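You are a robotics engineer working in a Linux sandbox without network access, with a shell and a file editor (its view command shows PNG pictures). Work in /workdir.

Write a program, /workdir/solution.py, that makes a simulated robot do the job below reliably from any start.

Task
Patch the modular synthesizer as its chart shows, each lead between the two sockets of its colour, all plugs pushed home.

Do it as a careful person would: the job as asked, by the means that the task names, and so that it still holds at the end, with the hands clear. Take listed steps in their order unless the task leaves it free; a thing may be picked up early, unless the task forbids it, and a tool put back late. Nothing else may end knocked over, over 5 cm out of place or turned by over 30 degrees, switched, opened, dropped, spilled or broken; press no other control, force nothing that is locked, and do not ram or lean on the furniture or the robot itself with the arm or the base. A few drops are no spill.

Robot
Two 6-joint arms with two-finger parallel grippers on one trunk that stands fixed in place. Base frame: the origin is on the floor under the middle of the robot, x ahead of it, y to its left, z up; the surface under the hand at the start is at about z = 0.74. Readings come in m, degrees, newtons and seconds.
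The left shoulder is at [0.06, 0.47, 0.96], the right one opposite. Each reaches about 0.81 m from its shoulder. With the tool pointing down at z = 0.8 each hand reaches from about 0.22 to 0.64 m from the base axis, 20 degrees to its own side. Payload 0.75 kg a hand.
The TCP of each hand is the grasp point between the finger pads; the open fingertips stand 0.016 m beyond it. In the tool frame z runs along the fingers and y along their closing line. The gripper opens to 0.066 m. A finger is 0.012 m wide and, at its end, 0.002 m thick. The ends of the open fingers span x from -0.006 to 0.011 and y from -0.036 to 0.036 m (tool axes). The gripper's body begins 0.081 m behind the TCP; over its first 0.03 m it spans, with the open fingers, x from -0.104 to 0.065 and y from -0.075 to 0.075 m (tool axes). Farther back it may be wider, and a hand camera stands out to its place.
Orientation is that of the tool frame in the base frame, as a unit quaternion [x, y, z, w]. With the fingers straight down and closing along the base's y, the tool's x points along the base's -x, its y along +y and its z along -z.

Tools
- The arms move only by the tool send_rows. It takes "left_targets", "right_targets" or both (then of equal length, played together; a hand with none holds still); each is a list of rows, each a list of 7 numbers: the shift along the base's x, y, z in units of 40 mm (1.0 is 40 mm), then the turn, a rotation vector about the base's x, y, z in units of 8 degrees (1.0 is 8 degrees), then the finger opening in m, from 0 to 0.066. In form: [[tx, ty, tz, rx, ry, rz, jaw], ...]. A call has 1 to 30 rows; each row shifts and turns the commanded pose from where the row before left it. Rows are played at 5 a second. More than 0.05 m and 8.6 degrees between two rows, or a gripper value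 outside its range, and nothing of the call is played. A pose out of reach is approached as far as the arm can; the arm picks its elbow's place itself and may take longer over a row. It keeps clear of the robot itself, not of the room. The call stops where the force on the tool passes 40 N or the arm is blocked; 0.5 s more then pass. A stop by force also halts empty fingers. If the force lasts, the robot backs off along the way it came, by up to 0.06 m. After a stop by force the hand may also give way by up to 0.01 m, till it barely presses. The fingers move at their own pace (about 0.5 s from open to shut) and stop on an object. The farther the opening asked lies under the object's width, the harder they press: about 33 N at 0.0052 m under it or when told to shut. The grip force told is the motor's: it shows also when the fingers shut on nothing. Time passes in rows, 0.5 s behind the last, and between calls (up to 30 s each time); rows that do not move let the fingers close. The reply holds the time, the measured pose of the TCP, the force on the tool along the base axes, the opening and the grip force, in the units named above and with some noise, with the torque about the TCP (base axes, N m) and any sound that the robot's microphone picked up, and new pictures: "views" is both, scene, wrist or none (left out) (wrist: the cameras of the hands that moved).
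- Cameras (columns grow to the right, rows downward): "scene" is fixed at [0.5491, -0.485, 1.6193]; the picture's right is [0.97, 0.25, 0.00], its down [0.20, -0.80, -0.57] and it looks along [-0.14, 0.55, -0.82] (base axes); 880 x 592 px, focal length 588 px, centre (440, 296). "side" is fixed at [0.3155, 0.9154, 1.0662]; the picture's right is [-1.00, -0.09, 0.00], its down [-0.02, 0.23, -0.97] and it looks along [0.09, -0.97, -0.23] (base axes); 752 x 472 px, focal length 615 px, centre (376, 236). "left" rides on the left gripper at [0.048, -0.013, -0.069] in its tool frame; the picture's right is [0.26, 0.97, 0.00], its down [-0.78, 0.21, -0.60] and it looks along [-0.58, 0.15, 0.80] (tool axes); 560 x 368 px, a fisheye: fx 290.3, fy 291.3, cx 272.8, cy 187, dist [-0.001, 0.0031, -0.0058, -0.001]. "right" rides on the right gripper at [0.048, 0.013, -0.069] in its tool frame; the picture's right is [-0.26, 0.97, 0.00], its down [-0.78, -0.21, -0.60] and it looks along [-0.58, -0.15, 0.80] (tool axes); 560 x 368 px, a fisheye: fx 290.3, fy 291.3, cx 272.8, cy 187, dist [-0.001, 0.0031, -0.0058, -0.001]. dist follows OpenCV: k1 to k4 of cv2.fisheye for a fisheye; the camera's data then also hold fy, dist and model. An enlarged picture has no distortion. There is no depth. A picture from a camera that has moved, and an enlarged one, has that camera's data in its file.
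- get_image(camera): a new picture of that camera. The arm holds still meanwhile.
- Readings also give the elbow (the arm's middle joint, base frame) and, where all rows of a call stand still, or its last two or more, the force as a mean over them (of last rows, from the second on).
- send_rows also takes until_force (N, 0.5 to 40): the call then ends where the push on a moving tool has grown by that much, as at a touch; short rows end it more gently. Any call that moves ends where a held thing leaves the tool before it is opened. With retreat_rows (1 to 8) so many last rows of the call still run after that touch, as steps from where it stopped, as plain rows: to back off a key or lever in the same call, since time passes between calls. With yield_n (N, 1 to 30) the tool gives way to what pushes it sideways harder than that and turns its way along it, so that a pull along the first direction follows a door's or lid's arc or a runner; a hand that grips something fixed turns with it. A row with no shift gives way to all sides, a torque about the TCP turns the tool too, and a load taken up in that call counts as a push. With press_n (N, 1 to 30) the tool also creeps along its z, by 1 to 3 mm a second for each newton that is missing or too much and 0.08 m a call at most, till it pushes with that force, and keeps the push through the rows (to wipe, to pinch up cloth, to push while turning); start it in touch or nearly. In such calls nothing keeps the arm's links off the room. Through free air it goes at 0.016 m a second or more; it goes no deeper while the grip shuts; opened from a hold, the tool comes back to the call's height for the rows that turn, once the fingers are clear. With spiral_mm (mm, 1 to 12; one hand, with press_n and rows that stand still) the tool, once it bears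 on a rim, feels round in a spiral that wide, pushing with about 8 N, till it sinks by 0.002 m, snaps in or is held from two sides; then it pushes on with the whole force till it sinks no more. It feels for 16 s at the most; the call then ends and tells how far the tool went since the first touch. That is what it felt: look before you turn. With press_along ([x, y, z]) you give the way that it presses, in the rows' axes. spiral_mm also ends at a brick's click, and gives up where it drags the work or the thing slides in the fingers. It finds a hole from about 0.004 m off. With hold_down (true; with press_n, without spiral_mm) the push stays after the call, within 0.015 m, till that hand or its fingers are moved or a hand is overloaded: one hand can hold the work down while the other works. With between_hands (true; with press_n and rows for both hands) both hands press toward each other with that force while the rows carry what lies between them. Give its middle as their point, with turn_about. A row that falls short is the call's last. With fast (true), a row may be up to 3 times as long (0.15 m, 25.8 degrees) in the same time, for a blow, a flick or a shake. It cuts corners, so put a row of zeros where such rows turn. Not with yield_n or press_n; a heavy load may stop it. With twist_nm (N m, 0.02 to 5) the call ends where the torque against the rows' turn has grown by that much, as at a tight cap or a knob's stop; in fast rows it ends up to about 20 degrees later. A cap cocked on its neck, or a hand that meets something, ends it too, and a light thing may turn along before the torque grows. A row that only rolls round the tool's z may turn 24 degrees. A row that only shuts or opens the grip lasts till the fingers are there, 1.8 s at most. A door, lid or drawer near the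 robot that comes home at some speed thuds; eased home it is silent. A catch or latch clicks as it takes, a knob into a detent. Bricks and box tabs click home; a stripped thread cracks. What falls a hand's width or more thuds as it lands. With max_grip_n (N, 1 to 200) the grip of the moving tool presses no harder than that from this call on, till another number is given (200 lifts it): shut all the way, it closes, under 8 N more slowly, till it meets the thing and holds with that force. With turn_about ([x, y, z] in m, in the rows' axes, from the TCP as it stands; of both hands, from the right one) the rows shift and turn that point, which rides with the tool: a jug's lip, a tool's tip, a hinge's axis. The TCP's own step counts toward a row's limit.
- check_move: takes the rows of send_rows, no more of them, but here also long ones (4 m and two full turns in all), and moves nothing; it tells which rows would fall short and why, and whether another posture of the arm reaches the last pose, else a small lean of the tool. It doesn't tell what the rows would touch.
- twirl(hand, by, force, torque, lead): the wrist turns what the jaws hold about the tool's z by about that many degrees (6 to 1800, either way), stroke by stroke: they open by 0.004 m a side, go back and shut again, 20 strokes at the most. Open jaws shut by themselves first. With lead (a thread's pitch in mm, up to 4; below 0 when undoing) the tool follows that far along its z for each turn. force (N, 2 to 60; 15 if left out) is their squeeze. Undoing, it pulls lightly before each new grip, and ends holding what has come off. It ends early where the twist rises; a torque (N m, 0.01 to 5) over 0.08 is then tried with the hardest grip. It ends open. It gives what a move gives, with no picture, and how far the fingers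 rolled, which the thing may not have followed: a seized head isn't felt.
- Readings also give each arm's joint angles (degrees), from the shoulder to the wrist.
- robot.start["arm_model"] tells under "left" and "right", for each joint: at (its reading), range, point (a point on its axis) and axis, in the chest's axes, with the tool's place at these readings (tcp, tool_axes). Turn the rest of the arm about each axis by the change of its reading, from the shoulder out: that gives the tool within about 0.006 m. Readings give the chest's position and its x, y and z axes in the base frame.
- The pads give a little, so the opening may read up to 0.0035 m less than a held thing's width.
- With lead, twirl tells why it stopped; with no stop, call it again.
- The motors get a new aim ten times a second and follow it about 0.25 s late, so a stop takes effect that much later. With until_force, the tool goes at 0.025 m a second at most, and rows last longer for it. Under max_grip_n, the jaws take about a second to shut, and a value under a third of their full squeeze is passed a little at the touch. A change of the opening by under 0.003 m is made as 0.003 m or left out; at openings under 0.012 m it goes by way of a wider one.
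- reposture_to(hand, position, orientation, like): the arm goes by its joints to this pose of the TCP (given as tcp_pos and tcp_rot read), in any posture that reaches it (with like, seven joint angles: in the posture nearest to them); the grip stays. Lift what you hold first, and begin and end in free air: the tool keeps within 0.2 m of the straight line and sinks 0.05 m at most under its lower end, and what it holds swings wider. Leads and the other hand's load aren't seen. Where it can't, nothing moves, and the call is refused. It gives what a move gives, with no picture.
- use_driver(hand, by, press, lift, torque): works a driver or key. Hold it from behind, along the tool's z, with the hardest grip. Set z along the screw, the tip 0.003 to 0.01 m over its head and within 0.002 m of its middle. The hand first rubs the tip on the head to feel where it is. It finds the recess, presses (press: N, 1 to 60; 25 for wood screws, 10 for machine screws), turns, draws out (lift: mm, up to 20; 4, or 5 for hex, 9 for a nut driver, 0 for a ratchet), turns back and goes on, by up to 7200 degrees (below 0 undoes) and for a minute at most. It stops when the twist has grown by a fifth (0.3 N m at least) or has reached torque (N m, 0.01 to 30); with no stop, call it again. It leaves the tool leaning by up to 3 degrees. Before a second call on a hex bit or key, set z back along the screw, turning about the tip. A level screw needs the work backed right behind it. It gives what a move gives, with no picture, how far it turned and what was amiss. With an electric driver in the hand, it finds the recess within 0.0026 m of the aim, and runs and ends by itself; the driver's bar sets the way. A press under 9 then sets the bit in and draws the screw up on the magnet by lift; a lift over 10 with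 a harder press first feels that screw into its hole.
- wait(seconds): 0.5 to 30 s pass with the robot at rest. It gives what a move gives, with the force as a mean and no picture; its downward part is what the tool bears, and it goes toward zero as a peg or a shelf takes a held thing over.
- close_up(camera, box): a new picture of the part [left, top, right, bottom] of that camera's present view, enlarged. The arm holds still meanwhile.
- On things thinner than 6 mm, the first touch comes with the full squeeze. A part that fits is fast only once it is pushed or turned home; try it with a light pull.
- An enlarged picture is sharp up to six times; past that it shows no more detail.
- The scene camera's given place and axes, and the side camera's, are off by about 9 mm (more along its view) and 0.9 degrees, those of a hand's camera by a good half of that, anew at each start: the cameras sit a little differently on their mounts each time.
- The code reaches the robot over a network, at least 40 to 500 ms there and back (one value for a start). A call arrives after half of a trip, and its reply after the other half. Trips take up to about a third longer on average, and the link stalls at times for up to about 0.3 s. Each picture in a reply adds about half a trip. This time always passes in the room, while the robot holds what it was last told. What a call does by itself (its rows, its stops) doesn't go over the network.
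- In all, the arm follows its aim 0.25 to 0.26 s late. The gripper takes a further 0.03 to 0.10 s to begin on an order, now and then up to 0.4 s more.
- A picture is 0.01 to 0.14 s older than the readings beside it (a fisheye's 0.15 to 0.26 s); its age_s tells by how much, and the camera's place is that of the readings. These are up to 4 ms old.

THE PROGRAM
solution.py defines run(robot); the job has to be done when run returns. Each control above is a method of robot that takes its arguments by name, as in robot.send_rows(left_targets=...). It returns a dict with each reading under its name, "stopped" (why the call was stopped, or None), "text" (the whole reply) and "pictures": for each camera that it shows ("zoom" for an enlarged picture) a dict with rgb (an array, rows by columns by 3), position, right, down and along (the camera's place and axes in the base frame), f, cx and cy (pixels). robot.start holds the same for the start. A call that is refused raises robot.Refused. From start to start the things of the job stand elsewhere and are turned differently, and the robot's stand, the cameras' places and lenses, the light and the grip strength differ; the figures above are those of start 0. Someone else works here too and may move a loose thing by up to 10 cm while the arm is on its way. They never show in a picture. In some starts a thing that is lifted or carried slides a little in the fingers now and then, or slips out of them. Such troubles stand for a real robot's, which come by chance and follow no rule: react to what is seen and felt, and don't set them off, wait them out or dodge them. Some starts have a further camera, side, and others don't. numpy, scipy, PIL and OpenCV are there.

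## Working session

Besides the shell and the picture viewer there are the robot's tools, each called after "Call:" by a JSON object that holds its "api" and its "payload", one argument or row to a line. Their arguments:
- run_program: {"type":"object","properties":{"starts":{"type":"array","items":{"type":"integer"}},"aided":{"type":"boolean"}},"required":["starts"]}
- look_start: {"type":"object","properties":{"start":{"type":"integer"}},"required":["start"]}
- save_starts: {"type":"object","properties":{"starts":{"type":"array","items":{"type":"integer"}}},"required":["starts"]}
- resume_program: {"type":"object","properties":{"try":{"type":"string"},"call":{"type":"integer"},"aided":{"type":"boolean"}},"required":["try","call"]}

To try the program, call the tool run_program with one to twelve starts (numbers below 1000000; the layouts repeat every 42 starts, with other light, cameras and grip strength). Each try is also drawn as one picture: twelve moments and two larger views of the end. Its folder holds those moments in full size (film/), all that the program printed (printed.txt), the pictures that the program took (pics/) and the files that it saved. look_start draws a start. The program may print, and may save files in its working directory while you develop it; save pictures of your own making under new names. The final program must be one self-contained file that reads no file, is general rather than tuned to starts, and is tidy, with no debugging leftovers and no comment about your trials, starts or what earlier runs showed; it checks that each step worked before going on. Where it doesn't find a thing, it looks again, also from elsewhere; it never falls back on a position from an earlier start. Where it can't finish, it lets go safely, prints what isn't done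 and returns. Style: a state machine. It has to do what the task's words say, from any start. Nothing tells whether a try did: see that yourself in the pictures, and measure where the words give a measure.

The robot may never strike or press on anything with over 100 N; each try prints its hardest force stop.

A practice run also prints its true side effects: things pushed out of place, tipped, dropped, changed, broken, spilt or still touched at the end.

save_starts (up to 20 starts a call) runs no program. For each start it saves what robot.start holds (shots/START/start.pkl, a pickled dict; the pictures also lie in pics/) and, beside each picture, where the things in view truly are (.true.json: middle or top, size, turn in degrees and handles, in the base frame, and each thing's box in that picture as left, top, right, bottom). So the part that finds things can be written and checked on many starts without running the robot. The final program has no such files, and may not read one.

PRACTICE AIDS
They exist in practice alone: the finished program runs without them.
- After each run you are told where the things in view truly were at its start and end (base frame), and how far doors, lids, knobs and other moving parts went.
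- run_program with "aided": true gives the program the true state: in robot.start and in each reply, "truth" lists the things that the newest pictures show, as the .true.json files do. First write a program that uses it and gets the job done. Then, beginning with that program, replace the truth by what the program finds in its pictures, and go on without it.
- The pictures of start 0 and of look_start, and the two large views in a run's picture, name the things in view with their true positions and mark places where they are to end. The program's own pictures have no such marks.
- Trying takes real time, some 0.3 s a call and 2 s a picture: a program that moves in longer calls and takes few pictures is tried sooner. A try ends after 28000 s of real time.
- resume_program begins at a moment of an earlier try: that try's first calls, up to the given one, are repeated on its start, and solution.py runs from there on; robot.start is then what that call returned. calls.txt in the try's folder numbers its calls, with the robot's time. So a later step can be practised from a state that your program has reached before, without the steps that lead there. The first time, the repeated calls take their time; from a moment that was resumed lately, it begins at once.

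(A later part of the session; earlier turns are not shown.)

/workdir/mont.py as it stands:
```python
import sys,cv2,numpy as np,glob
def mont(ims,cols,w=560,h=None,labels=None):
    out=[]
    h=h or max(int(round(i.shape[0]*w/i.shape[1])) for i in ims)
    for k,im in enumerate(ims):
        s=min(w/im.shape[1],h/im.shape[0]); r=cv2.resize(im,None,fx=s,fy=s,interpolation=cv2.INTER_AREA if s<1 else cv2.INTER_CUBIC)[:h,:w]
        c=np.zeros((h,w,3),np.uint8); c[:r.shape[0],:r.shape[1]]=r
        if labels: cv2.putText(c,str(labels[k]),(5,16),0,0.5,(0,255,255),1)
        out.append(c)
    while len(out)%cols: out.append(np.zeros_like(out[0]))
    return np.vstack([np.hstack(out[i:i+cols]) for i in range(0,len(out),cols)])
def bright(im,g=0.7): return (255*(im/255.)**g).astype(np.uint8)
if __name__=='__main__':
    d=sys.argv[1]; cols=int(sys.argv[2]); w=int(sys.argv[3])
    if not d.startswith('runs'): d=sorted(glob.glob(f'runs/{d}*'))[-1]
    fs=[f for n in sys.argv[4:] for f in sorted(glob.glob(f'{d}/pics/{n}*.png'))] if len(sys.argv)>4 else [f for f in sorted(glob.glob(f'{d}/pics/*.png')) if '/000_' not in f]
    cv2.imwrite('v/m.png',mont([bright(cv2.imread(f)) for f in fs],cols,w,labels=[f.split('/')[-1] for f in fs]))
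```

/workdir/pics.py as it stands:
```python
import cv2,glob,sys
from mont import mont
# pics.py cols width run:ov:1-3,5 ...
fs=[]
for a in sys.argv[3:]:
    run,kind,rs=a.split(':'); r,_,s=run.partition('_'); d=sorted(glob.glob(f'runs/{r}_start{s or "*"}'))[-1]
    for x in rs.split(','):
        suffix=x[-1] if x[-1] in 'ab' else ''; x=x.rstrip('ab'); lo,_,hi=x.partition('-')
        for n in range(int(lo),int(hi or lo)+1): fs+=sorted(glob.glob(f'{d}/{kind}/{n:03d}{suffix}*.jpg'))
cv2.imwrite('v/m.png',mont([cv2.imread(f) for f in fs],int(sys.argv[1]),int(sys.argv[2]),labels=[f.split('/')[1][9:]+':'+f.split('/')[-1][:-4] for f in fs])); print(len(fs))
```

View /workdir/v/m.png

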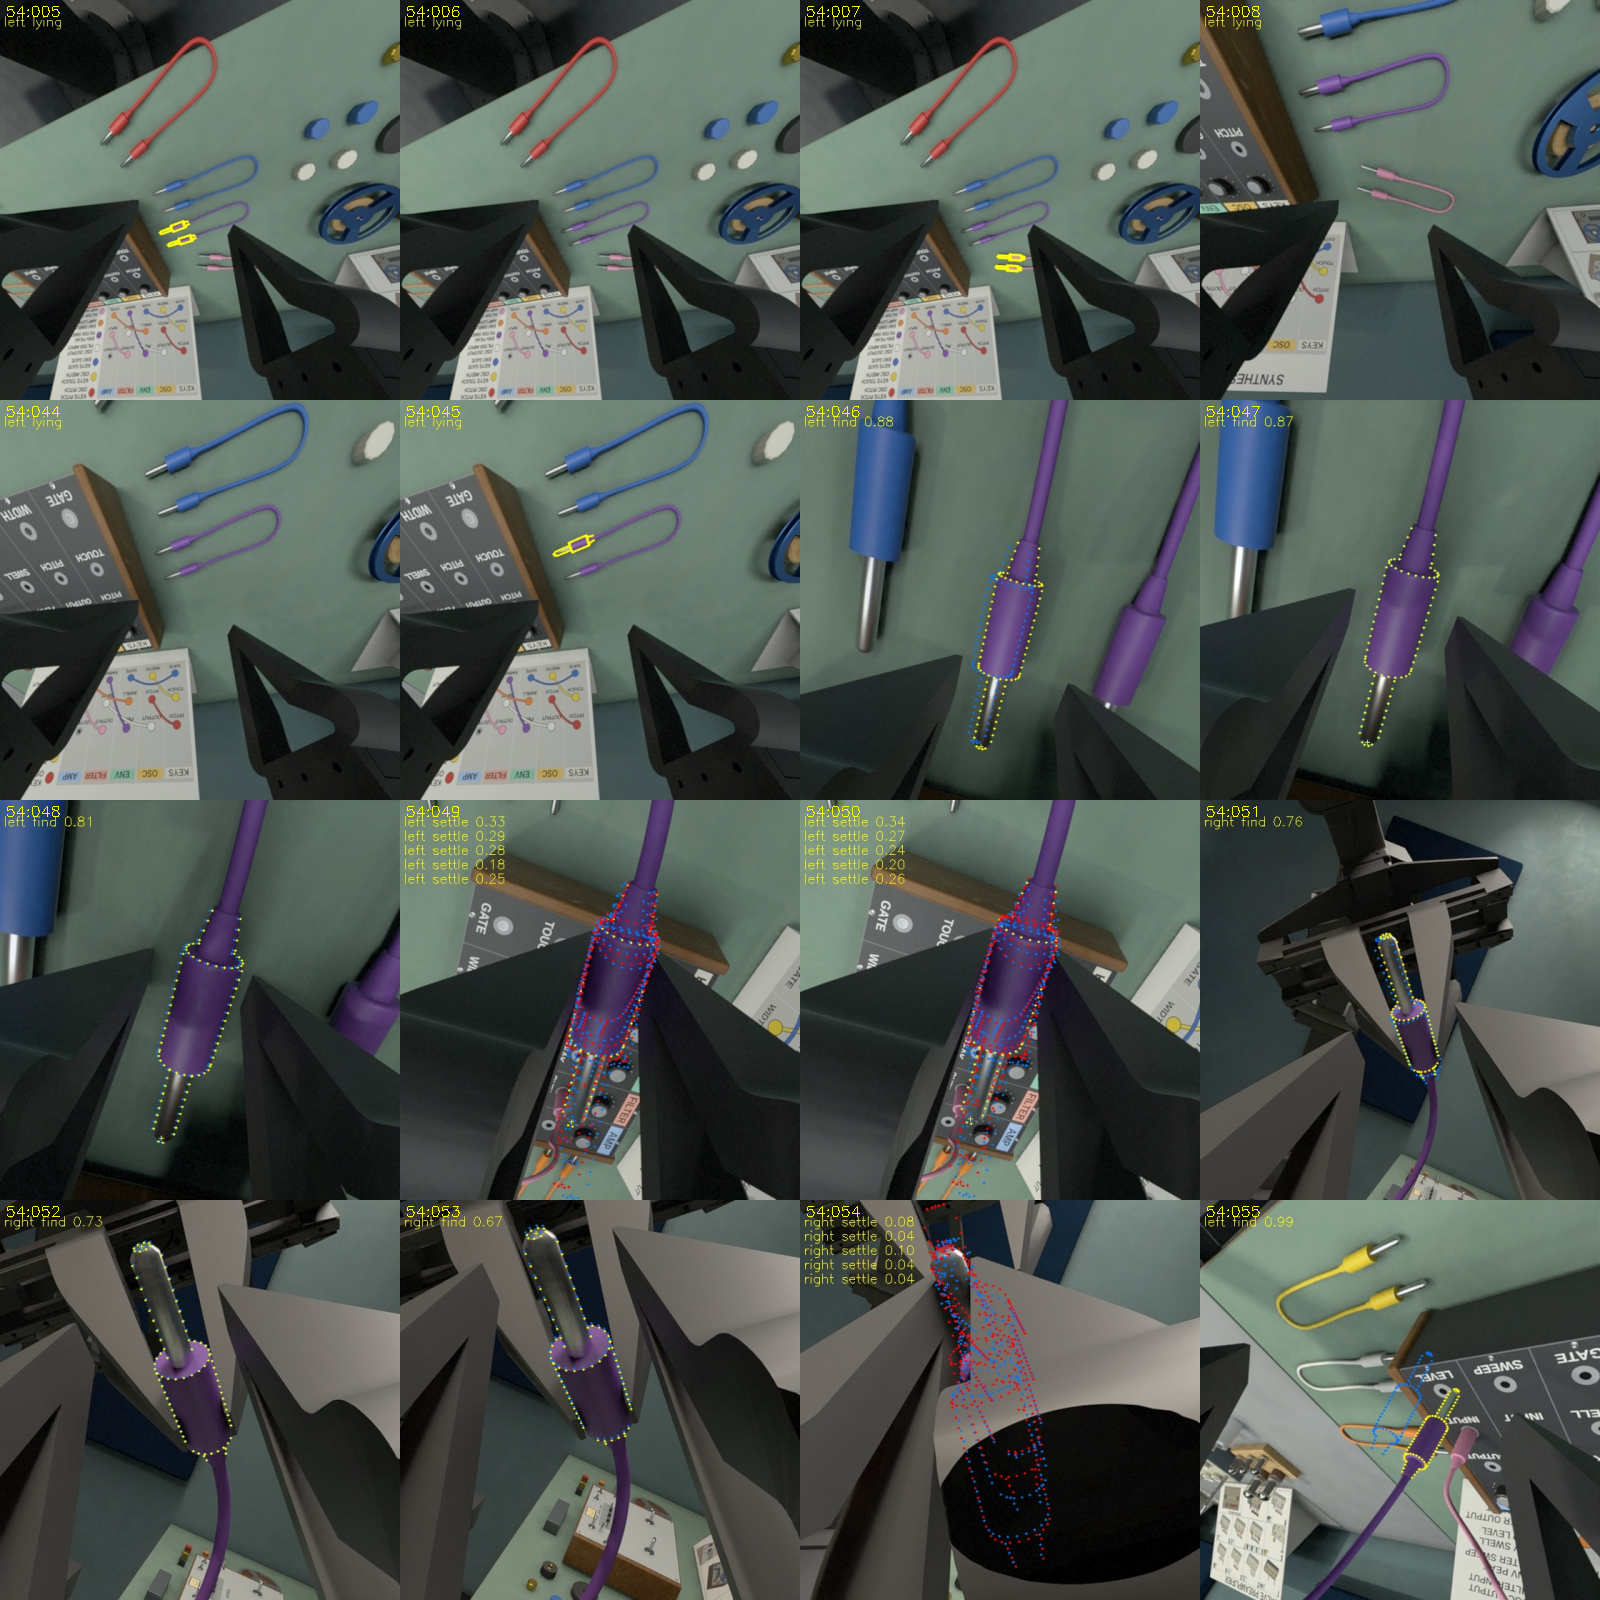

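```bash
cd /workdir && cat runs/039_start54/notes.txt | cut -c1-220 | head -220
```

```text
0 calibrate  t=0 real=0
     0 lens [2.6 1.9 -2.4] 0.39 [1.6 1.5 1.4]
     0 lens [-6.6 4.5 4.6] 0.40 [1.3 1.3 1.4]
15 survey  t=17 real=13
     0 overview 15 [473 8.1 809]
     0 view right 0 15 14
     0 view right -45 20 15
     0 view right 45 20 15
     0 view right 0 40 15
     0 view left 0 15 15
     0 view left -45 20 15
     0 view left 45 20 15
     0 view left 0 40 15
     0 survey [473 8.7 816] -2.9 [-0.2 -0.9 0.3 1.4 -0.5 0.8] [-0.10 -1.03 0.64 1.01 -0.87 0.26]
36 read_chart  t=73 real=73
     0 chart 0.60 [739 34.6 834] {'red': [(0, 0), (1, 1)], 'yellow': [(0, 1), (1, 2)], 'blue': [(0, 2), (2, 2)], 'white': [(1, 0), (3, 1)], 'purple': [(2, 0), (3, 2)], 'orange': [(2, 1), (4, 2)], 'pink': [(3, 0), (4, 1)]
39 pick pink t=81 real=84
     7 lying [591 269 746 -113 64.3] [628 253 747 -113 56.0]
    11 lying [590 267 744 -113 69.8] [627 251 745 -113 67.2]
    11 pick left pin 0.0 inserter right ((3, 0), (4, 1))
    12 take 55.0 [-0.4 0.9 -44.0] 0.75
    13 take 20.0 [0.8 2.2 -20.3] 0.64
    14 take 0.0 [0.6 1.7 -1.0] 0.67
    14 width 5.0
    15 held left [-15.7 0.2 9.8] 86.2 0.05 5.0
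54 catch pink t=126 real=211
    15 catch 0.0 [371 4.2 1204] [454 22.1 893] 42.6 30.0
    16 hanging off by [22.1 -17.5 -3.5] [0.01 -0.11 -0.99] 0.94
    16 side 1.0
    17 watch [0.00 0.00 0.00] 1.06
    18 watch [-0.25 -0.58 -0.40] 1.04
    19 watch [-0.19 -0.53 0.13] 1.07
    20 take 0.0 [1.8 0.8 -0.5] 0.91
    20 width 13.0
    21 held right [12.1 -0.7 26.4] 29.7 0.56 13.0
69 insert pink t=165 real=267
    21 insert (3, 0) 0.0 heading 50.9 [-9.9 199 110] aside [0.00 0.00 0.00]
    22 held right [11.9 -0.8 27.4] 30.1 0.55 12.6
72 find_hole pink t=174 real=279
    23 held right [12.0 -0.8 27.4] 30.3 0.62 12.6
    23 tip [-0.1 -4.6 10.0] rings 3.9 panel [-0.8 3.2 3.1]
    24 held right [12.0 -0.7 27.2] 30.0 0.62 12.6
    24 tip [0.8 1.7 12.5] rings 3.9 panel [-0.8 3.1 3.2]
    25 held right [12.0 -0.7 27.0] 29.8 0.60 12.6
    25 tip [-1.2 -0.8 -4.6] rings 3.4 panel [-0.9 3.0 3.5]
    26 held right [12.1 -0.6 26.9] 29.9 0.55 12.6
    26 tip [-0.7 -0.7 -10.3] rings 2.8 panel [-0.4 2.9 3.6]
    27 held right [12.3 -0.6 26.8] 30.4 0.54 12.6
    27 tip [-0.7 -0.6 -15.4] rings 2.3 panel [-0.3 3.2 3.8]
    28 cord at pin 0.14
83 push_home pink t=182 real=295
    28 push 17 [-1.6 -1.9 1.4] 1
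93 hand_over pink t=198 real=309
    30 held left [-15.4 0.2 9.5] 87.4 0.07 5.0
    30 pass 0.0 [356 -56.2 910] [-0.74 0.64 -0.20]
    31 seen off by [-1.3 2.0 0.5] 0.2
    32 take 20.0 [0.2 1.8 -18.2] 0.95
    33 take 0.0 [1.8 0.1 1.6] 0.75
    33 width 12.6
    34 held right [9.2 -0.4 22.6] 21.3 0.49 12.6
104 insert pink t=214 real=332
    34 insert (4, 1) 0.0 heading 41.9 [-130 39.4 231] aside [0.00 0.00 0.00]
    35 held right [9.4 -0.3 21.8] 22.3 0.39 12.6
108 find_hole pink t=227 real=346
    36 held right [9.6 -0.3 21.8] 22.1 0.44 12.6
    36 tip [0.6 -2.2 16.2] rings 3.3 panel [0.4 2.5 2.2]
    37 held right [9.6 -0.2 21.5] 22.8 0.37 12.6
    37 tip [-1.2 -0.7 10.5] rings 3.1 panel [0.5 2.2 2.4]
    38 held right [9.6 -0.2 21.4] 22.2 0.31 12.6
    38 tip [-1.5 -0.6 -5.5] rings 2.1 panel [0.7 2.2 2.4]
    39 held right [9.8 -0.2 20.9] 23.0 0.31 12.6
    39 tip [-1.7 -0.5 -14.0] rings 1.3 panel [0.7 2.1 2.9]
    40 cord at pin 0.07
117 push_home pink t=233 real=360
    40 push 17 [-2.3 -1.0 2.5] 1
127 pick purple t=248 real=372
    45 lying [479 208 744 -85.3 47.6]
    45 pick left barrel 0.4 inserter left ((2, 0), (3, 2))
    46 take 55.0 [-4.1 -0.1 -48.5] 0.88
    47 take 20.0 [1.2 -1.1 -20.0] 0.87
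    48 take 0.0 [0.3 -1.4 -1.0] 0.81
    48 width 12.6
    49 held left [-17.3 -0.1 8.6] -95.9 0.33 12.6
141 hand_back purple t=279 real=404
    50 held left [-17.3 -0.2 8.5] -96.2 0.34 12.6
    50 pass 0.0 [338 -77.1 1257] [-0.45 -0.67 0.59]
    51 seen off by [-0.5 1.1 1.4] 2.9
    52 take 20.0 [-0.2 -1.1 -19.5] 0.73
    53 take 0.0 [0.1 -1.1 1.5] 0.67
    53 width 5.0
    54 held right [-14.4 0.0 9.5] 99.0 0.08 5.0
153 catch purple t=301 real=439
    54 catch 0.0 [311 -103 1221] [347 -42.7 893] -53.2 30.0
    55 hanging off by [31.2 -2.5 -4.4] [0.10 -0.00 -1.00] 0.99
    55 side 1.0
    56 watch [0.00 0.00 0.00] 1.07
    57 watch [0.07 0.07 0.18] 1.03
    58 watch [-0.41 0.16 -0.35] 1.08
    59 take 0.0 [4.4 0.3 1.8] 0.98
    60 take 0.0 [-3.2 0.1 -2.1] 0.93
    61 take 0.0 [1.3 0.3 2.0] 0.99
    61 width 12.6
    62 held left [13.9 1.0 22.0] 33.9 0.39 12.6
173 insert purple t=345 real=499
    62 insert (2, 0) 0.0 heading -49.0 [-155 -185 158] aside [0.00 0.00 0.00]
    63 held left [14.0 1.0 21.8] 33.7 0.44 12.6
177 find_hole purple t=359 real=521
    64 held left [13.9 0.9 21.8] 33.3 0.37 12.6
    64 tip [-0.9 0.4 14.9] rings 2.5 panel [0.7 0.3 3.8]
    65 held left [14.0 0.9 21.5] 32.9 0.27 12.6
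    65 tip [-0.0 0.3 11.2] rings 2.4 panel [0.3 0.3 3.8]
    66 held left [14.0 0.8 21.5] 32.6 0.24 12.6
    66 tip [-0.9 0.4 -5.5] rings 1.9 panel [0.8 0.4 4.1]
    67 held left [14.0 0.7 21.6] 32.9 0.25 12.6
    67 tip [-0.7 0.3 -11.3] rings 1.9 panel [0.9 0.2 4.6]
    68 cord at pin 0.00
186 push_home purple t=366 real=536
    68 push 17 [-1.6 1.1 12.1] 0
    68 push 20 [-2.5 2.4 -2.2] 1
197 hand_over purple t=385 real=558
    70 held right [-14.9 -0.1 9.8] 98.0 0.06 5.0
    70 pass 0.0 [331 -83.3 910] [-0.64 -0.76 0.07]
    71 seen off by [0.8 -2.2 2.8] 0.9
    72 take 20.0 [1.4 2.1 -15.7] 0.95
    73 take 0.0 [-0.93 1.05 0.90] 0.93
    73 width 12.2
    74 held left [12.3 0.6 23.4] 23.5 0.63 12.2
209 insert purple t=406 real=592
    74 insert (3, 2) 0.0 heading -48.0 [-270 -16.2 186] aside [0.00 0.00 0.00]
    75 held left [11.9 0.6 24.9] 23.4 0.44 12.2
214 find_hole purple t=422 real=618
    76 held left [11.8 0.7 25.3] 23.9 0.44 12.2
    76 tip [-2.2 -0.1 16.0] rings 3.1 panel [2.6 1.0 2.4]
    77 held left [11.8 0.7 25.2] 23.7 0.43 12.2
    77 tip [-2.1 1.9 5.7] rings 2.7 panel [2.6 0.9 2.6]
    78 held left [11.9 0.7 25.2] 23.7 0.38 12.2
    78 tip [-0.7 0.3 -3.5] rings 2.7 panel [2.8 1.0 3.0]
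    79 held left [11.9 0.7 25.0] 23.5 0.37 12.2
    79 tip [-0.4 0.1 -11.1] rings 2.4 panel [2.9 1.2 2.8]
    80 cord at pin 0.00
223 push_home purple t=428 real=637
    80 push 17 [-0.7 0.4 11.3] 0
    80 push 20 [-0.8 0.9 -1.3] 1
234 pick white t=448 real=659
    84 lying
    87 lying [421 -209 745 83.1 62.1] [461 -213 746 82.9 55.5]
    87 pick right pin 0.0 inserter left ((3, 1), (1, 0))
!! 243 pick: the white plug is not where it was expected
245 recover white t=479 real=694
250 pick white t=487 real=699
    90 lying [420 -207 745 82.1 59.0] [460 -212 746 81.9 58.9]
    90 pick right pin 0.0 inserter left ((3, 1), (1, 0))
!! 257 pick: the white plug is not where it was expected
259 recover white t=512 real=733
264 pick white t=521 real=737
    93 lying [417 -207 745 85.4 61.5] [458 -211 746 85.1 57.4]
    93 pick right pin 0.0 inserter left ((3, 1), (1, 0))
!! 271 pick: the white plug is not where it was expected
273 recover white t=546 real=780
278 pick white t=554 real=784
    96 lying [460 -213 745 81.7 56.4]
    96 pick right pin 0.0 inserter left ((3, 1), (1, 0))
!! 284 pick: the white plug is not where it was expected
286 recover white t=575 real=811
291 pick white t=584 real=815
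    99 lying [724 -8.8 817 48.7 54.6]
   100 lying
   101 lying
   102 lying
   103 lying [602 89.0 821 -86.3 65.8]
   104 lying [604 87.7 822 -84.6 58.8] [604 136 823 86.8 51.3]
   104 pick left barrel 8.4 inserter left ((3, 1), (1, 0))
   105 take 55.0 [2.5 0.8 -50.3] 0.60
   106 take 20.0 [-2.9 -1.4 -23.6] 0.56
   107 take 0.0 [0.1 1.1 -5.3] 0.59
   108 take 0.0 [-0.5 3.5 -4.3] 0.57
   109 take 0.0 [-0.5 3.6 -4.0] 0.59
   109 width 0.0
!! 320 pick: the left hand missed the barrel
322 recover white t=663 real=901
   110 climb 0 [3.2 0.9 8.5]
327 pick white t=670 real=906
   111 lying [604 87.1 820 -83.5 52.6]
   111 pick left barrel 14.0 inserter left ((3, 1), (1, 0))
   112 take 55.0 [0.6 4.3 -41.0] 0.58
   113 take 20.0 [3.9 0.3 -24.5] 0.58
   114 take 0.0 [-0.5 2.6 -0.8] 0.56
   114 width 0.0
!! 338 pick: the left hand missed the barrel
340 recover white t=695 real=932
344 pick white t=702 real=936
   116 lying [604 88.4 822 -84.5 53.8]
   116 pick left barrel 13.9 inserter left ((3, 1), (1, 0))
   117 take 55.0 [-0.9 4.8 -42.7] 0.59
   118 take 20.0 [0.0 0.2 -23.3] 0.57
   119 take 0.0 [0.43 0.29 -0.50] 0.56
   119 width 0.0
!! 356 pick: the left hand missed the barrel
358 recover white t=734 real=962
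362 pick orange t=740 real=966
   121 lying [585 -240 746 79.8 81.9] [544 -234 746 79.5 78.1]
   121 pick right barrel 0.0 inserter right ((2, 1), (4, 2))
   122 take 55.0 [-2.4 -3.3 -51.2] 0.83
   123 take 20.0 [2.2 0.5 -20.0] 0.82
   124 take 0.0 [-0.24 -1.23 -1.07] 0.69
   124 width 12.6
   125 held right [-16.6 -0.6 12.5] -84.4 0.30 12.6
376 hand_back orange t=771 real=999
   126 held right [-16.6 -0.8 12.8] -84.0 0.30 12.6
   126 pass 0.0 [311 -30.4 1251] [-0.19 0.90 0.38]
   127 seen off by [2.4 -1.2 4.4] -2.1
   128 take 20.0 [-3.2 1.2 -21.6] 0.63
   129 take 0.0 [-1.9 0.5 -0.1] 0.63
   129 width 5.0
   130 held left [-12.7 0.1 9.0] 92.5 0.11 5.0
388 catch orange t=794 real=1034
   130 catch 0.0 [300 106 1337] [366 79.4 1014] 57.3 38.0
   131 hanging off by [5.8 15.7 14.0] [-0.10 0.03 -0.99] 1.25
   131 side -1.0
   132 watch [0.00 0.00 0.00] 1.15
```

```bash
cd /workdir && cat src/f_plug.py
```

```text
# A plug's frame has its origin at the front of the barrel and its z toward the tip of the pin.
PIN_LENGTH, PIN_RADIUS, TIP_RADIUS = 0.030, 0.00315, 0.00175
BARREL_LENGTH, BARREL_RADIUS = 0.030, 0.007
CONE_LENGTH, CONE_RADII, CORD_RADIUS = 0.010, (0.0045, 0.003), 0.0022
PLUG_BACK = BARREL_LENGTH + CONE_LENGTH
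MAP_STEP, STENCIL_HALF = 0.001, 46
PLAIN, SEEN, GLIMPSED, FAINT = 0.6, 0.45, 0.3, 0.08  # merits from which a fit is believed: at once, anywhere, near a guess, in a socket

TABLE_RGB = vec(118, 140, 112)
PALETTE = {"red": (190, 50, 40), "orange": (225, 120, 35), "yellow": (216, 190, 60), "pink": (230, 140, 165),
           "purple": (119, 70, 146), "blue": (52, 93, 160), "white": (234, 224, 203)}


def chroma(rgb):
    """Colour as a complex number: its angle is the hue, its size the saturation."""
    r, g, b = np.moveaxis(np.asarray(rgb, np.float32), -1, 0)
    return ((r - g) + 1j * ((r + g) / 2 - b)) / (r + g + b + 12)


def likeness(rgb, colour):
    """From 0 to 1, how much each white-balanced pixel looks like the plastic of that colour."""
    seen, wanted, light = chroma(rgb), chroma(PALETTE[colour]), rgb.max(-1)
    if colour == "white":
        return (ramp(np.abs(seen - wanted), 0.065, 0.03) * ramp(light, 40, 110)).astype(np.float32)
    ratio = seen / wanted
    hue = ramp(np.abs(np.angle(ratio, deg=True)), *((19, 9) if colour in ("red", "orange", "yellow") else (36, 20)))
    saturation = ramp(np.abs(ratio), 0.3, 0.6) * ramp(np.abs(ratio), 2.5, 1.9)
    return (hue * saturation * ramp(light, 18, 45)).astype(np.float32)


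def plug_pose(origin, axis, across=(0.6, 0.8, 0.01)):
    """A plug's frame with its y as near to `across` as the axis allows."""
    x = unit(np.cross(across, axis))
    return Pose(origin, np.c_[x, np.cross(unit(axis), x), unit(axis)])


def outline_table():
    """Where a plug can show edges: rows of place along it, radius, taper, and angle round it or side of a flank."""
    taper = (CONE_RADII[0] - CONE_RADII[1]) / CONE_LENGTH
    flanks = [(s, PIN_RADIUS, 0) for s in np.linspace(0.002, PIN_LENGTH - 0.003, 10)]
    flanks += [(-s, BARREL_RADIUS, 0) for s in np.linspace(0.001, BARREL_LENGTH - 0.002, 13)]
    flanks += [(-BARREL_LENGTH - s, CONE_RADII[0] - taper * s, taper) for s in np.linspace(0.002, CONE_LENGTH - 0.001, 4)]
    rims = [(s, radius, 0, math.tau * (k + 0.5) / count) for s, radius, count in
            ((PIN_LENGTH, TIP_RADIUS, 8), (0, BARREL_RADIUS, 22), (0.0004 - BARREL_LENGTH, BARREL_RADIUS - 0.0003, 22)) for k in range(count)]
    table = np.array([(*flank, side) for flank in flanks for side in (1, -1)] + rims)
    return *table.T, np.arange(len(table)) < 2 * len(flanks)


OUTLINE = outline_table()


def plug_outline(plugs, eye):
    """Points on the edges of plugs as seen from the eye, the edges' directions, and which points the plug does not hide."""
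    s, radius, taper, angle, flank = OUTLINE
    height = ((eye - plugs.p) * plugs.z).sum(-1, keepdims=True)
    facing = eye - plugs.p - height * plugs.z
    distance = length(facing)[..., None]
    axes = np.stack([facing / distance, np.cross(plugs.z, facing / distance), plugs.z], -2)
    angle = np.where(flank, angle * np.arccos(np.clip((radius + taper * (height - s)) / distance, -0.9, 0.9)), angle)
    cos, sin = np.cos(angle), np.sin(angle)
    x, y = radius * cos, radius * sin
    tangents = np.stack([np.where(flank, taper * cos, -sin), np.where(flank, taper * sin, cos), flank + 0 * x], -1)
    nearest = (x * (x - distance) + y * y) / ((x - distance) ** 2 + y * y)
    shown = np.ones(x.shape, bool)
    for ends, girth in (((0, PIN_LENGTH - 0.002), PIN_RADIUS), ((0.001 - BARREL_LENGTH, 0), BARREL_RADIUS),
                        ((-PLUG_BACK - 0.01, -BARREL_LENGTH), CONE_RADII[1]), ((0, PIN_LENGTH), TIP_RADIUS)):
        enter, leave = np.sort([np.clip((end - s) / (height - s + 1e-9), 0, 1) for end in ends], axis=0)
        t = np.clip(nearest, enter, leave)
        shown &= (leave - enter < 1e-4) | (np.hypot(x + t * (distance - x), y - t * y) > girth - 0.00005)
    return plugs.p[..., None, :] + np.stack([x, y, s + 0 * x], -1) @ axes, tangents @ axes, shown


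def plug_stencil(plug, eye, plane):
    """How a plug shows on a map of that plane: its colour (sum 1) against its surroundings (sum -1), and its edges' directions."""
    def cells(points):
        start, ends = plane.local(eye), plane.local(points)
        return (start + (ends - start) * start[2] / (start[2] - ends[..., 2:]))[..., :2] / MAP_STEP + STENCIL_HALF

    def shape(*rims):
        corners = cells(plug.world([radius * compass(angle) + s * UP for s, radius in rims for angle in range(0, 360, 30)]))
        hull = cv2.convexHull(np.round(8 * corners[:, ::-1]).astype(np.int32))
        return cv2.fillConvexPoly(np.zeros((2 * STENCIL_HALF + 1,) * 2, np.float32), hull, 1, shift=3)

    barrel = shape((0, BARREL_RADIUS - 0.001), (-BARREL_LENGTH, BARREL_RADIUS - 0.001))
    cord = shape((-BARREL_LENGTH, CONE_RADII[0]), (-PLUG_BACK - 0.006, CORD_RADIUS))
    rest = 1 - cv2.dilate(np.maximum(barrel, cord), np.ones((3, 3)))
    around = shape((0.004, BARREL_RADIUS + 0.004), (-PLUG_BACK, BARREL_RADIUS + 0.003)) * rest
    pin = shape((0, PIN_RADIUS - 0.001), (PIN_LENGTH, PIN_RADIUS - 0.001)) * rest
    colour = sum(weight * mask / (mask.sum() + 1) for weight, mask in ((0.8, barrel), (0.2, cord), (-0.65, around), (-0.35, pin)))
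    points, tangents, shown = plug_outline(plug, eye)
    places, along = cells(points[shown]), cells(points[shown] + 1e-4 * tangents[shown]) - cells(points[shown])
    edges = np.zeros(colour.shape, np.complex64)
    np.add.at(edges, tuple(np.clip(np.round(places).astype(int), 0, 2 * STENCIL_HALF).T), -(unit(along) @ (1, 1j)) ** 2 / 65)
    return np.dstack([colour, edges.real, edges.imag]).astype(np.float32)


class Sight:
    """A picture from a hand's camera, prepared for finding plugs of one colour."""

    def __init__(self, camera, hand, colour, other=None, floor=0.0):
        self.camera, self.hand, self.other, self.floor, self.eye = camera, hand, other, floor, camera.pose.p
        self.colour, self.rgb = colour, cv2.GaussianBlur(camera.rgb.astype(np.float32) * hand.gains, (0, 0), 0.8)
        self.like = likeness(self.rgb, colour)
        self.edges = Edges(camera)

    def visible(self, points):
        shown = self.camera.sees(points) & (points[..., 2] > self.floor) & ~behind_fingers(self.hand, self.eye, points)
        return shown & ~behind_fingers(self.other, self.eye, points, 0.002) if self.other else shown

    def evidence(self, points):
        """Above zero where the colour shows, below where it does not, zero where the view is blocked."""
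        return ((self.camera.sample(self.like, points) - 0.4) * self.visible(points)).astype(np.float32)

    def clutter(self, points, ignored=None):
        """From 0 to 1, how much leads of other colours show at the points."""
        rgb = self.camera.sample(self.rgb, points)
        return np.max([likeness(rgb, colour) for colour in PALETTE if colour not in (self.colour, ignored)], axis=0)

    def map_of(self, plane, reach):
        """The points of a plane within reach of its origin, and the colour and edge directions there and a stencil beyond."""
        points = plane_points(plane, *[reach + STENCIL_HALF * MAP_STEP] * 2, MAP_STEP)
        uv, shown = self.camera.project(points), self.visible(points)
        blur = 0.5 * MAP_STEP * self.camera.focal[0] / norm(plane.p - self.eye)
        image = pixels_at(cv2.GaussianBlur(np.sqrt(self.rgb + 6), (0, 0), blur), uv)
        squares = (((cv2.Sobel(image, -1, 0, 1) + 1j * cv2.Sobel(image, -1, 1, 0)) / 8) ** 2).mean(2)
        edges = squares / (np.abs(squares) + 0.03) * cv2.erode(shown.astype(np.uint8), np.ones((3, 3)))
        layers = np.dstack([(pixels_at(self.like, uv) - 0.4) * shown, edges.real, edges.imag]).astype(np.float32)
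        return points[STENCIL_HALF:-STENCIL_HALF, STENCIL_HALF:-STENCIL_HALF], layers

    def search(self, guess, reach, depth, swing):
        """Rough poses of plugs near a guess, best first: `reach` across the view, `depth` along it, `swing` in degrees."""
        middle = guess.ahead(-BARREL_LENGTH / 2).p
        plane, found = plug_pose(middle, middle - self.eye, guess.z), []
        angles = np.linspace(-swing, swing, 1 + 2 * math.ceil(swing / 5))
        plugs = [Pose(middle, turn(math.radians(angle) * plane.z) @ guess.R).ahead(BARREL_LENGTH / 2) for angle in angles]
        stencils = [plug_stencil(plug, self.eye, plane) for plug in plugs]
        span = math.log(1 + depth / norm(middle - self.eye))
        for scale in np.linspace(-span, span, 1 + 2 * math.ceil(span / 0.11)):
            layer = Pose(self.eye + math.exp(scale) * (middle - self.eye), plane.R)
            points, layers = self.map_of(layer, reach)
            stray = 0.1 * np.sum((points - layer.p) ** 2, -1) / reach ** 2 + 0.04 * (scale / span) ** 2
            for angle, plug, stencil in zip(angles, plugs, stencils):
                merit = cv2.matchTemplate(layers, stencil, cv2.TM_CCORR) - stray - 0.04 * (angle / swing) ** 2
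                spot = points[np.unravel_index(merit.argmax(), merit.shape)]
                found.append((merit.max(), Pose(spot, turn_onto(plane.z, unit(spot - self.eye)) @ plug.R).ahead(BARREL_LENGTH / 2)))
        poses = []
        for _, plug in sorted(found, key=lambda entry: -entry[0]):
            if len(poses) < 10 and sum(norm(np.cross(plug.p - other.p, unit(other.p - self.eye))) < 0.008 for other in poses) < 4:
                poses.append(plug)
        return poses

    def settle(self, guess, sigma, starts=()):
        """The plug whose outline lies best on the picture's edges, and its merit from about 0 to 1.

        `sigma` tells how far it may be from the guess: along the plug's x, y, z, and in degrees about its x and y.
        """
        sigma, middle = np.r_[sigma[:3], np.radians(sigma[3:]), 1e-3], guess.ahead(-BARREL_LENGTH / 2)
        seeds = [np.r_[middle.local(start.ahead(-BARREL_LENGTH / 2).p), rotvec_of(turn_onto(UP, start.z @ guess.R))]
                 for start in starts or [guess]]
        scatter = np.minimum(sigma, vec(0.002, 0.002, 0.002, 0.2, 0.2, 0) if starts else sigma)
        steps = np.vstack([seeds, np.resize(seeds, (40, 6)) + CHANCE.normal(size=(40, 6)) * scatter])
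        pixels_per_metre = self.camera.focal[0] / norm(middle.p - self.eye)
        for reach, keep in ((0.0025, 60), (0.0015, 16), (0.001, 8), (0.0006, 5), (0.0005, 1)):
            plugs = nudged(guess, steps, middle.p)
            points, tangents, shown = plug_outline(plugs, self.eye)
            shown &= self.visible(points)
            step, support = self.edges.pull(guess.R, points, tangents, shown, plugs.ahead(-BARREL_LENGTH / 2).p,
                                            np.diag(sigma ** -2), steps, max(3, round(reach * pixels_per_metre)))
            merits = (support - 0.2 * shown).sum(1) / 60 + 0.5 * self.colouring(plugs)
            steps = steps + step
            order = np.argsort(0.01 * ((steps / sigma) ** 2).sum(1) - merits)[:keep]
            steps, merit = steps[order], float(merits[order[0]])
        return nudged(guess, steps[0], middle.p), merit

    def colouring(self, plugs):
        """How well the colour fills the barrels of plugs, and stops beside them and at their pins; from about 0 to 1."""
        across = unit(np.cross(plugs.z, plugs.p - self.eye))
        inside = [(s, side) for s in np.linspace(-0.027, -0.003, 5) for side in (-0.0045, 0, 0.0045)]
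        beside = [(s, side) for s in (-0.024, -0.015, -0.006) for side in (-0.0095, 0.0095)]
        pin = [(s, side) for s in (0.008, 0.015, 0.022) for side in (-0.0015, 0.0015)]
        return sum(weight * self.evidence(plugs.p[..., None, :] + np.array(spots) @ np.stack([plugs.z, across], -2)).mean(-1)
                   for weight, spots in ((1, inside), (-0.6, beside), (-0.4, pin)))

    def coloured(self, plug):
        """Whether a plug has the colour sought; a white one in the shade has none."""
        shaded = self.colour == "white" and self.clutter(plug.ahead(np.linspace(-0.027, -0.003, 6)).p).mean() < 0.2
        return shaded or self.colouring(plug) > 0.05

    def cord_behind(self, plug):
        """From -1 to 1, how much more the colour shows behind a plug than beyond the tip of its pin."""
        behind, beyond = (self.evidence(plug.ahead(np.linspace(*span, 6)).p).mean() for span in ((-0.06, -0.04), (0.034, 0.046)))
        return behind - beyond

    def find(self, guess, reach, depth=0.02, swing=20):
        """The likeliest plug near a guess, and its merit."""
        spread = max(reach, depth) / 2
        plug, merit = self.settle(guess, vec(spread, spread, spread, swing / 2, swing / 2), self.search(guess, reach, depth, swing))
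        return plug, merit * self.coloured(plug)

    def lying(self, height):
        """All plugs that lie at about this height with their merits, best first."""
        plane, found = Pose(self.eye + self.camera.pose.z * (height - self.eye[2]) / self.camera.pose.z[2], np.eye(3)), []
        points, layers = self.map_of(plane, 0.24)
        points, layers = points[::2, ::2], cv2.pyrDown(layers)
        plugs = [plug_pose(plane.p, compass(angle), compass(angle + 90)).ahead(BARREL_LENGTH / 2) for angle in range(0, 360, 8)]
        merits = np.array([cv2.matchTemplate(layers, 4 * cv2.pyrDown(plug_stencil(plug, plane.p + UP, plane)), cv2.TM_CCORR)
                           for plug in plugs])
        best = merits.max(0)
        tops = np.argwhere((best > 0.45) & (best == cv2.dilate(best, np.ones((9, 9)))))
        for i, j in sorted(tops, key=lambda top: -best[tuple(top)])[:6]:
            axis = plugs[merits[:, i, j].argmax()].z
            roughs = [plug_pose(points[i, j], way * axis, np.cross(UP, axis)).ahead(BARREL_LENGTH / 2) for way in (1, -1)]
            plug, merit = max((self.settle(rough, vec(0.004, 0.004, 0.004, 10, 4), [rough]) for rough in roughs),
                              key=lambda fit: fit[1] + 0.3 * self.cord_behind(fit[0]))
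            if merit > SEEN and self.coloured(plug) and all(norm(plug.p - other.p) > 0.012 for other, _ in found):
                found.append((plug, merit))
        return sorted(found, key=lambda entry: -entry[1])


def white_balance(rgb):
    """Gains that give the green table top, which fills much of the picture, its known colour."""
    pixels = rgb[::4, ::4].reshape(-1, 3).astype(np.float32)
    table = pixels[(np.abs(chroma(pixels) - chroma(TABLE_RGB)) < 0.06) & (pixels[:, 1] > 70)]
    return (TABLE_RGB / np.median(table, axis=0) if len(table) > 500 else np.ones(3)).astype(np.float32)
```

```bash
cd /workdir && python3 pics.py 3 560 039_start54:ov:84-92 && ls v/m.png
```

```text
Traceback (most recent call last):
  File "/workdir/pics.py", line 6, in <module>
    run,kind,rs=a.split(':'); r,_,s=run.partition('_'); d=sorted(glob.glob(f'runs/{r}_start{s or "*"}'))[-1]
                                                          ~~~~~~~~~~~~~~~~~~~~~~~~~~~~~~~~~~~~~~~~~~~~~~^^^^
IndexError: list index out of range
```

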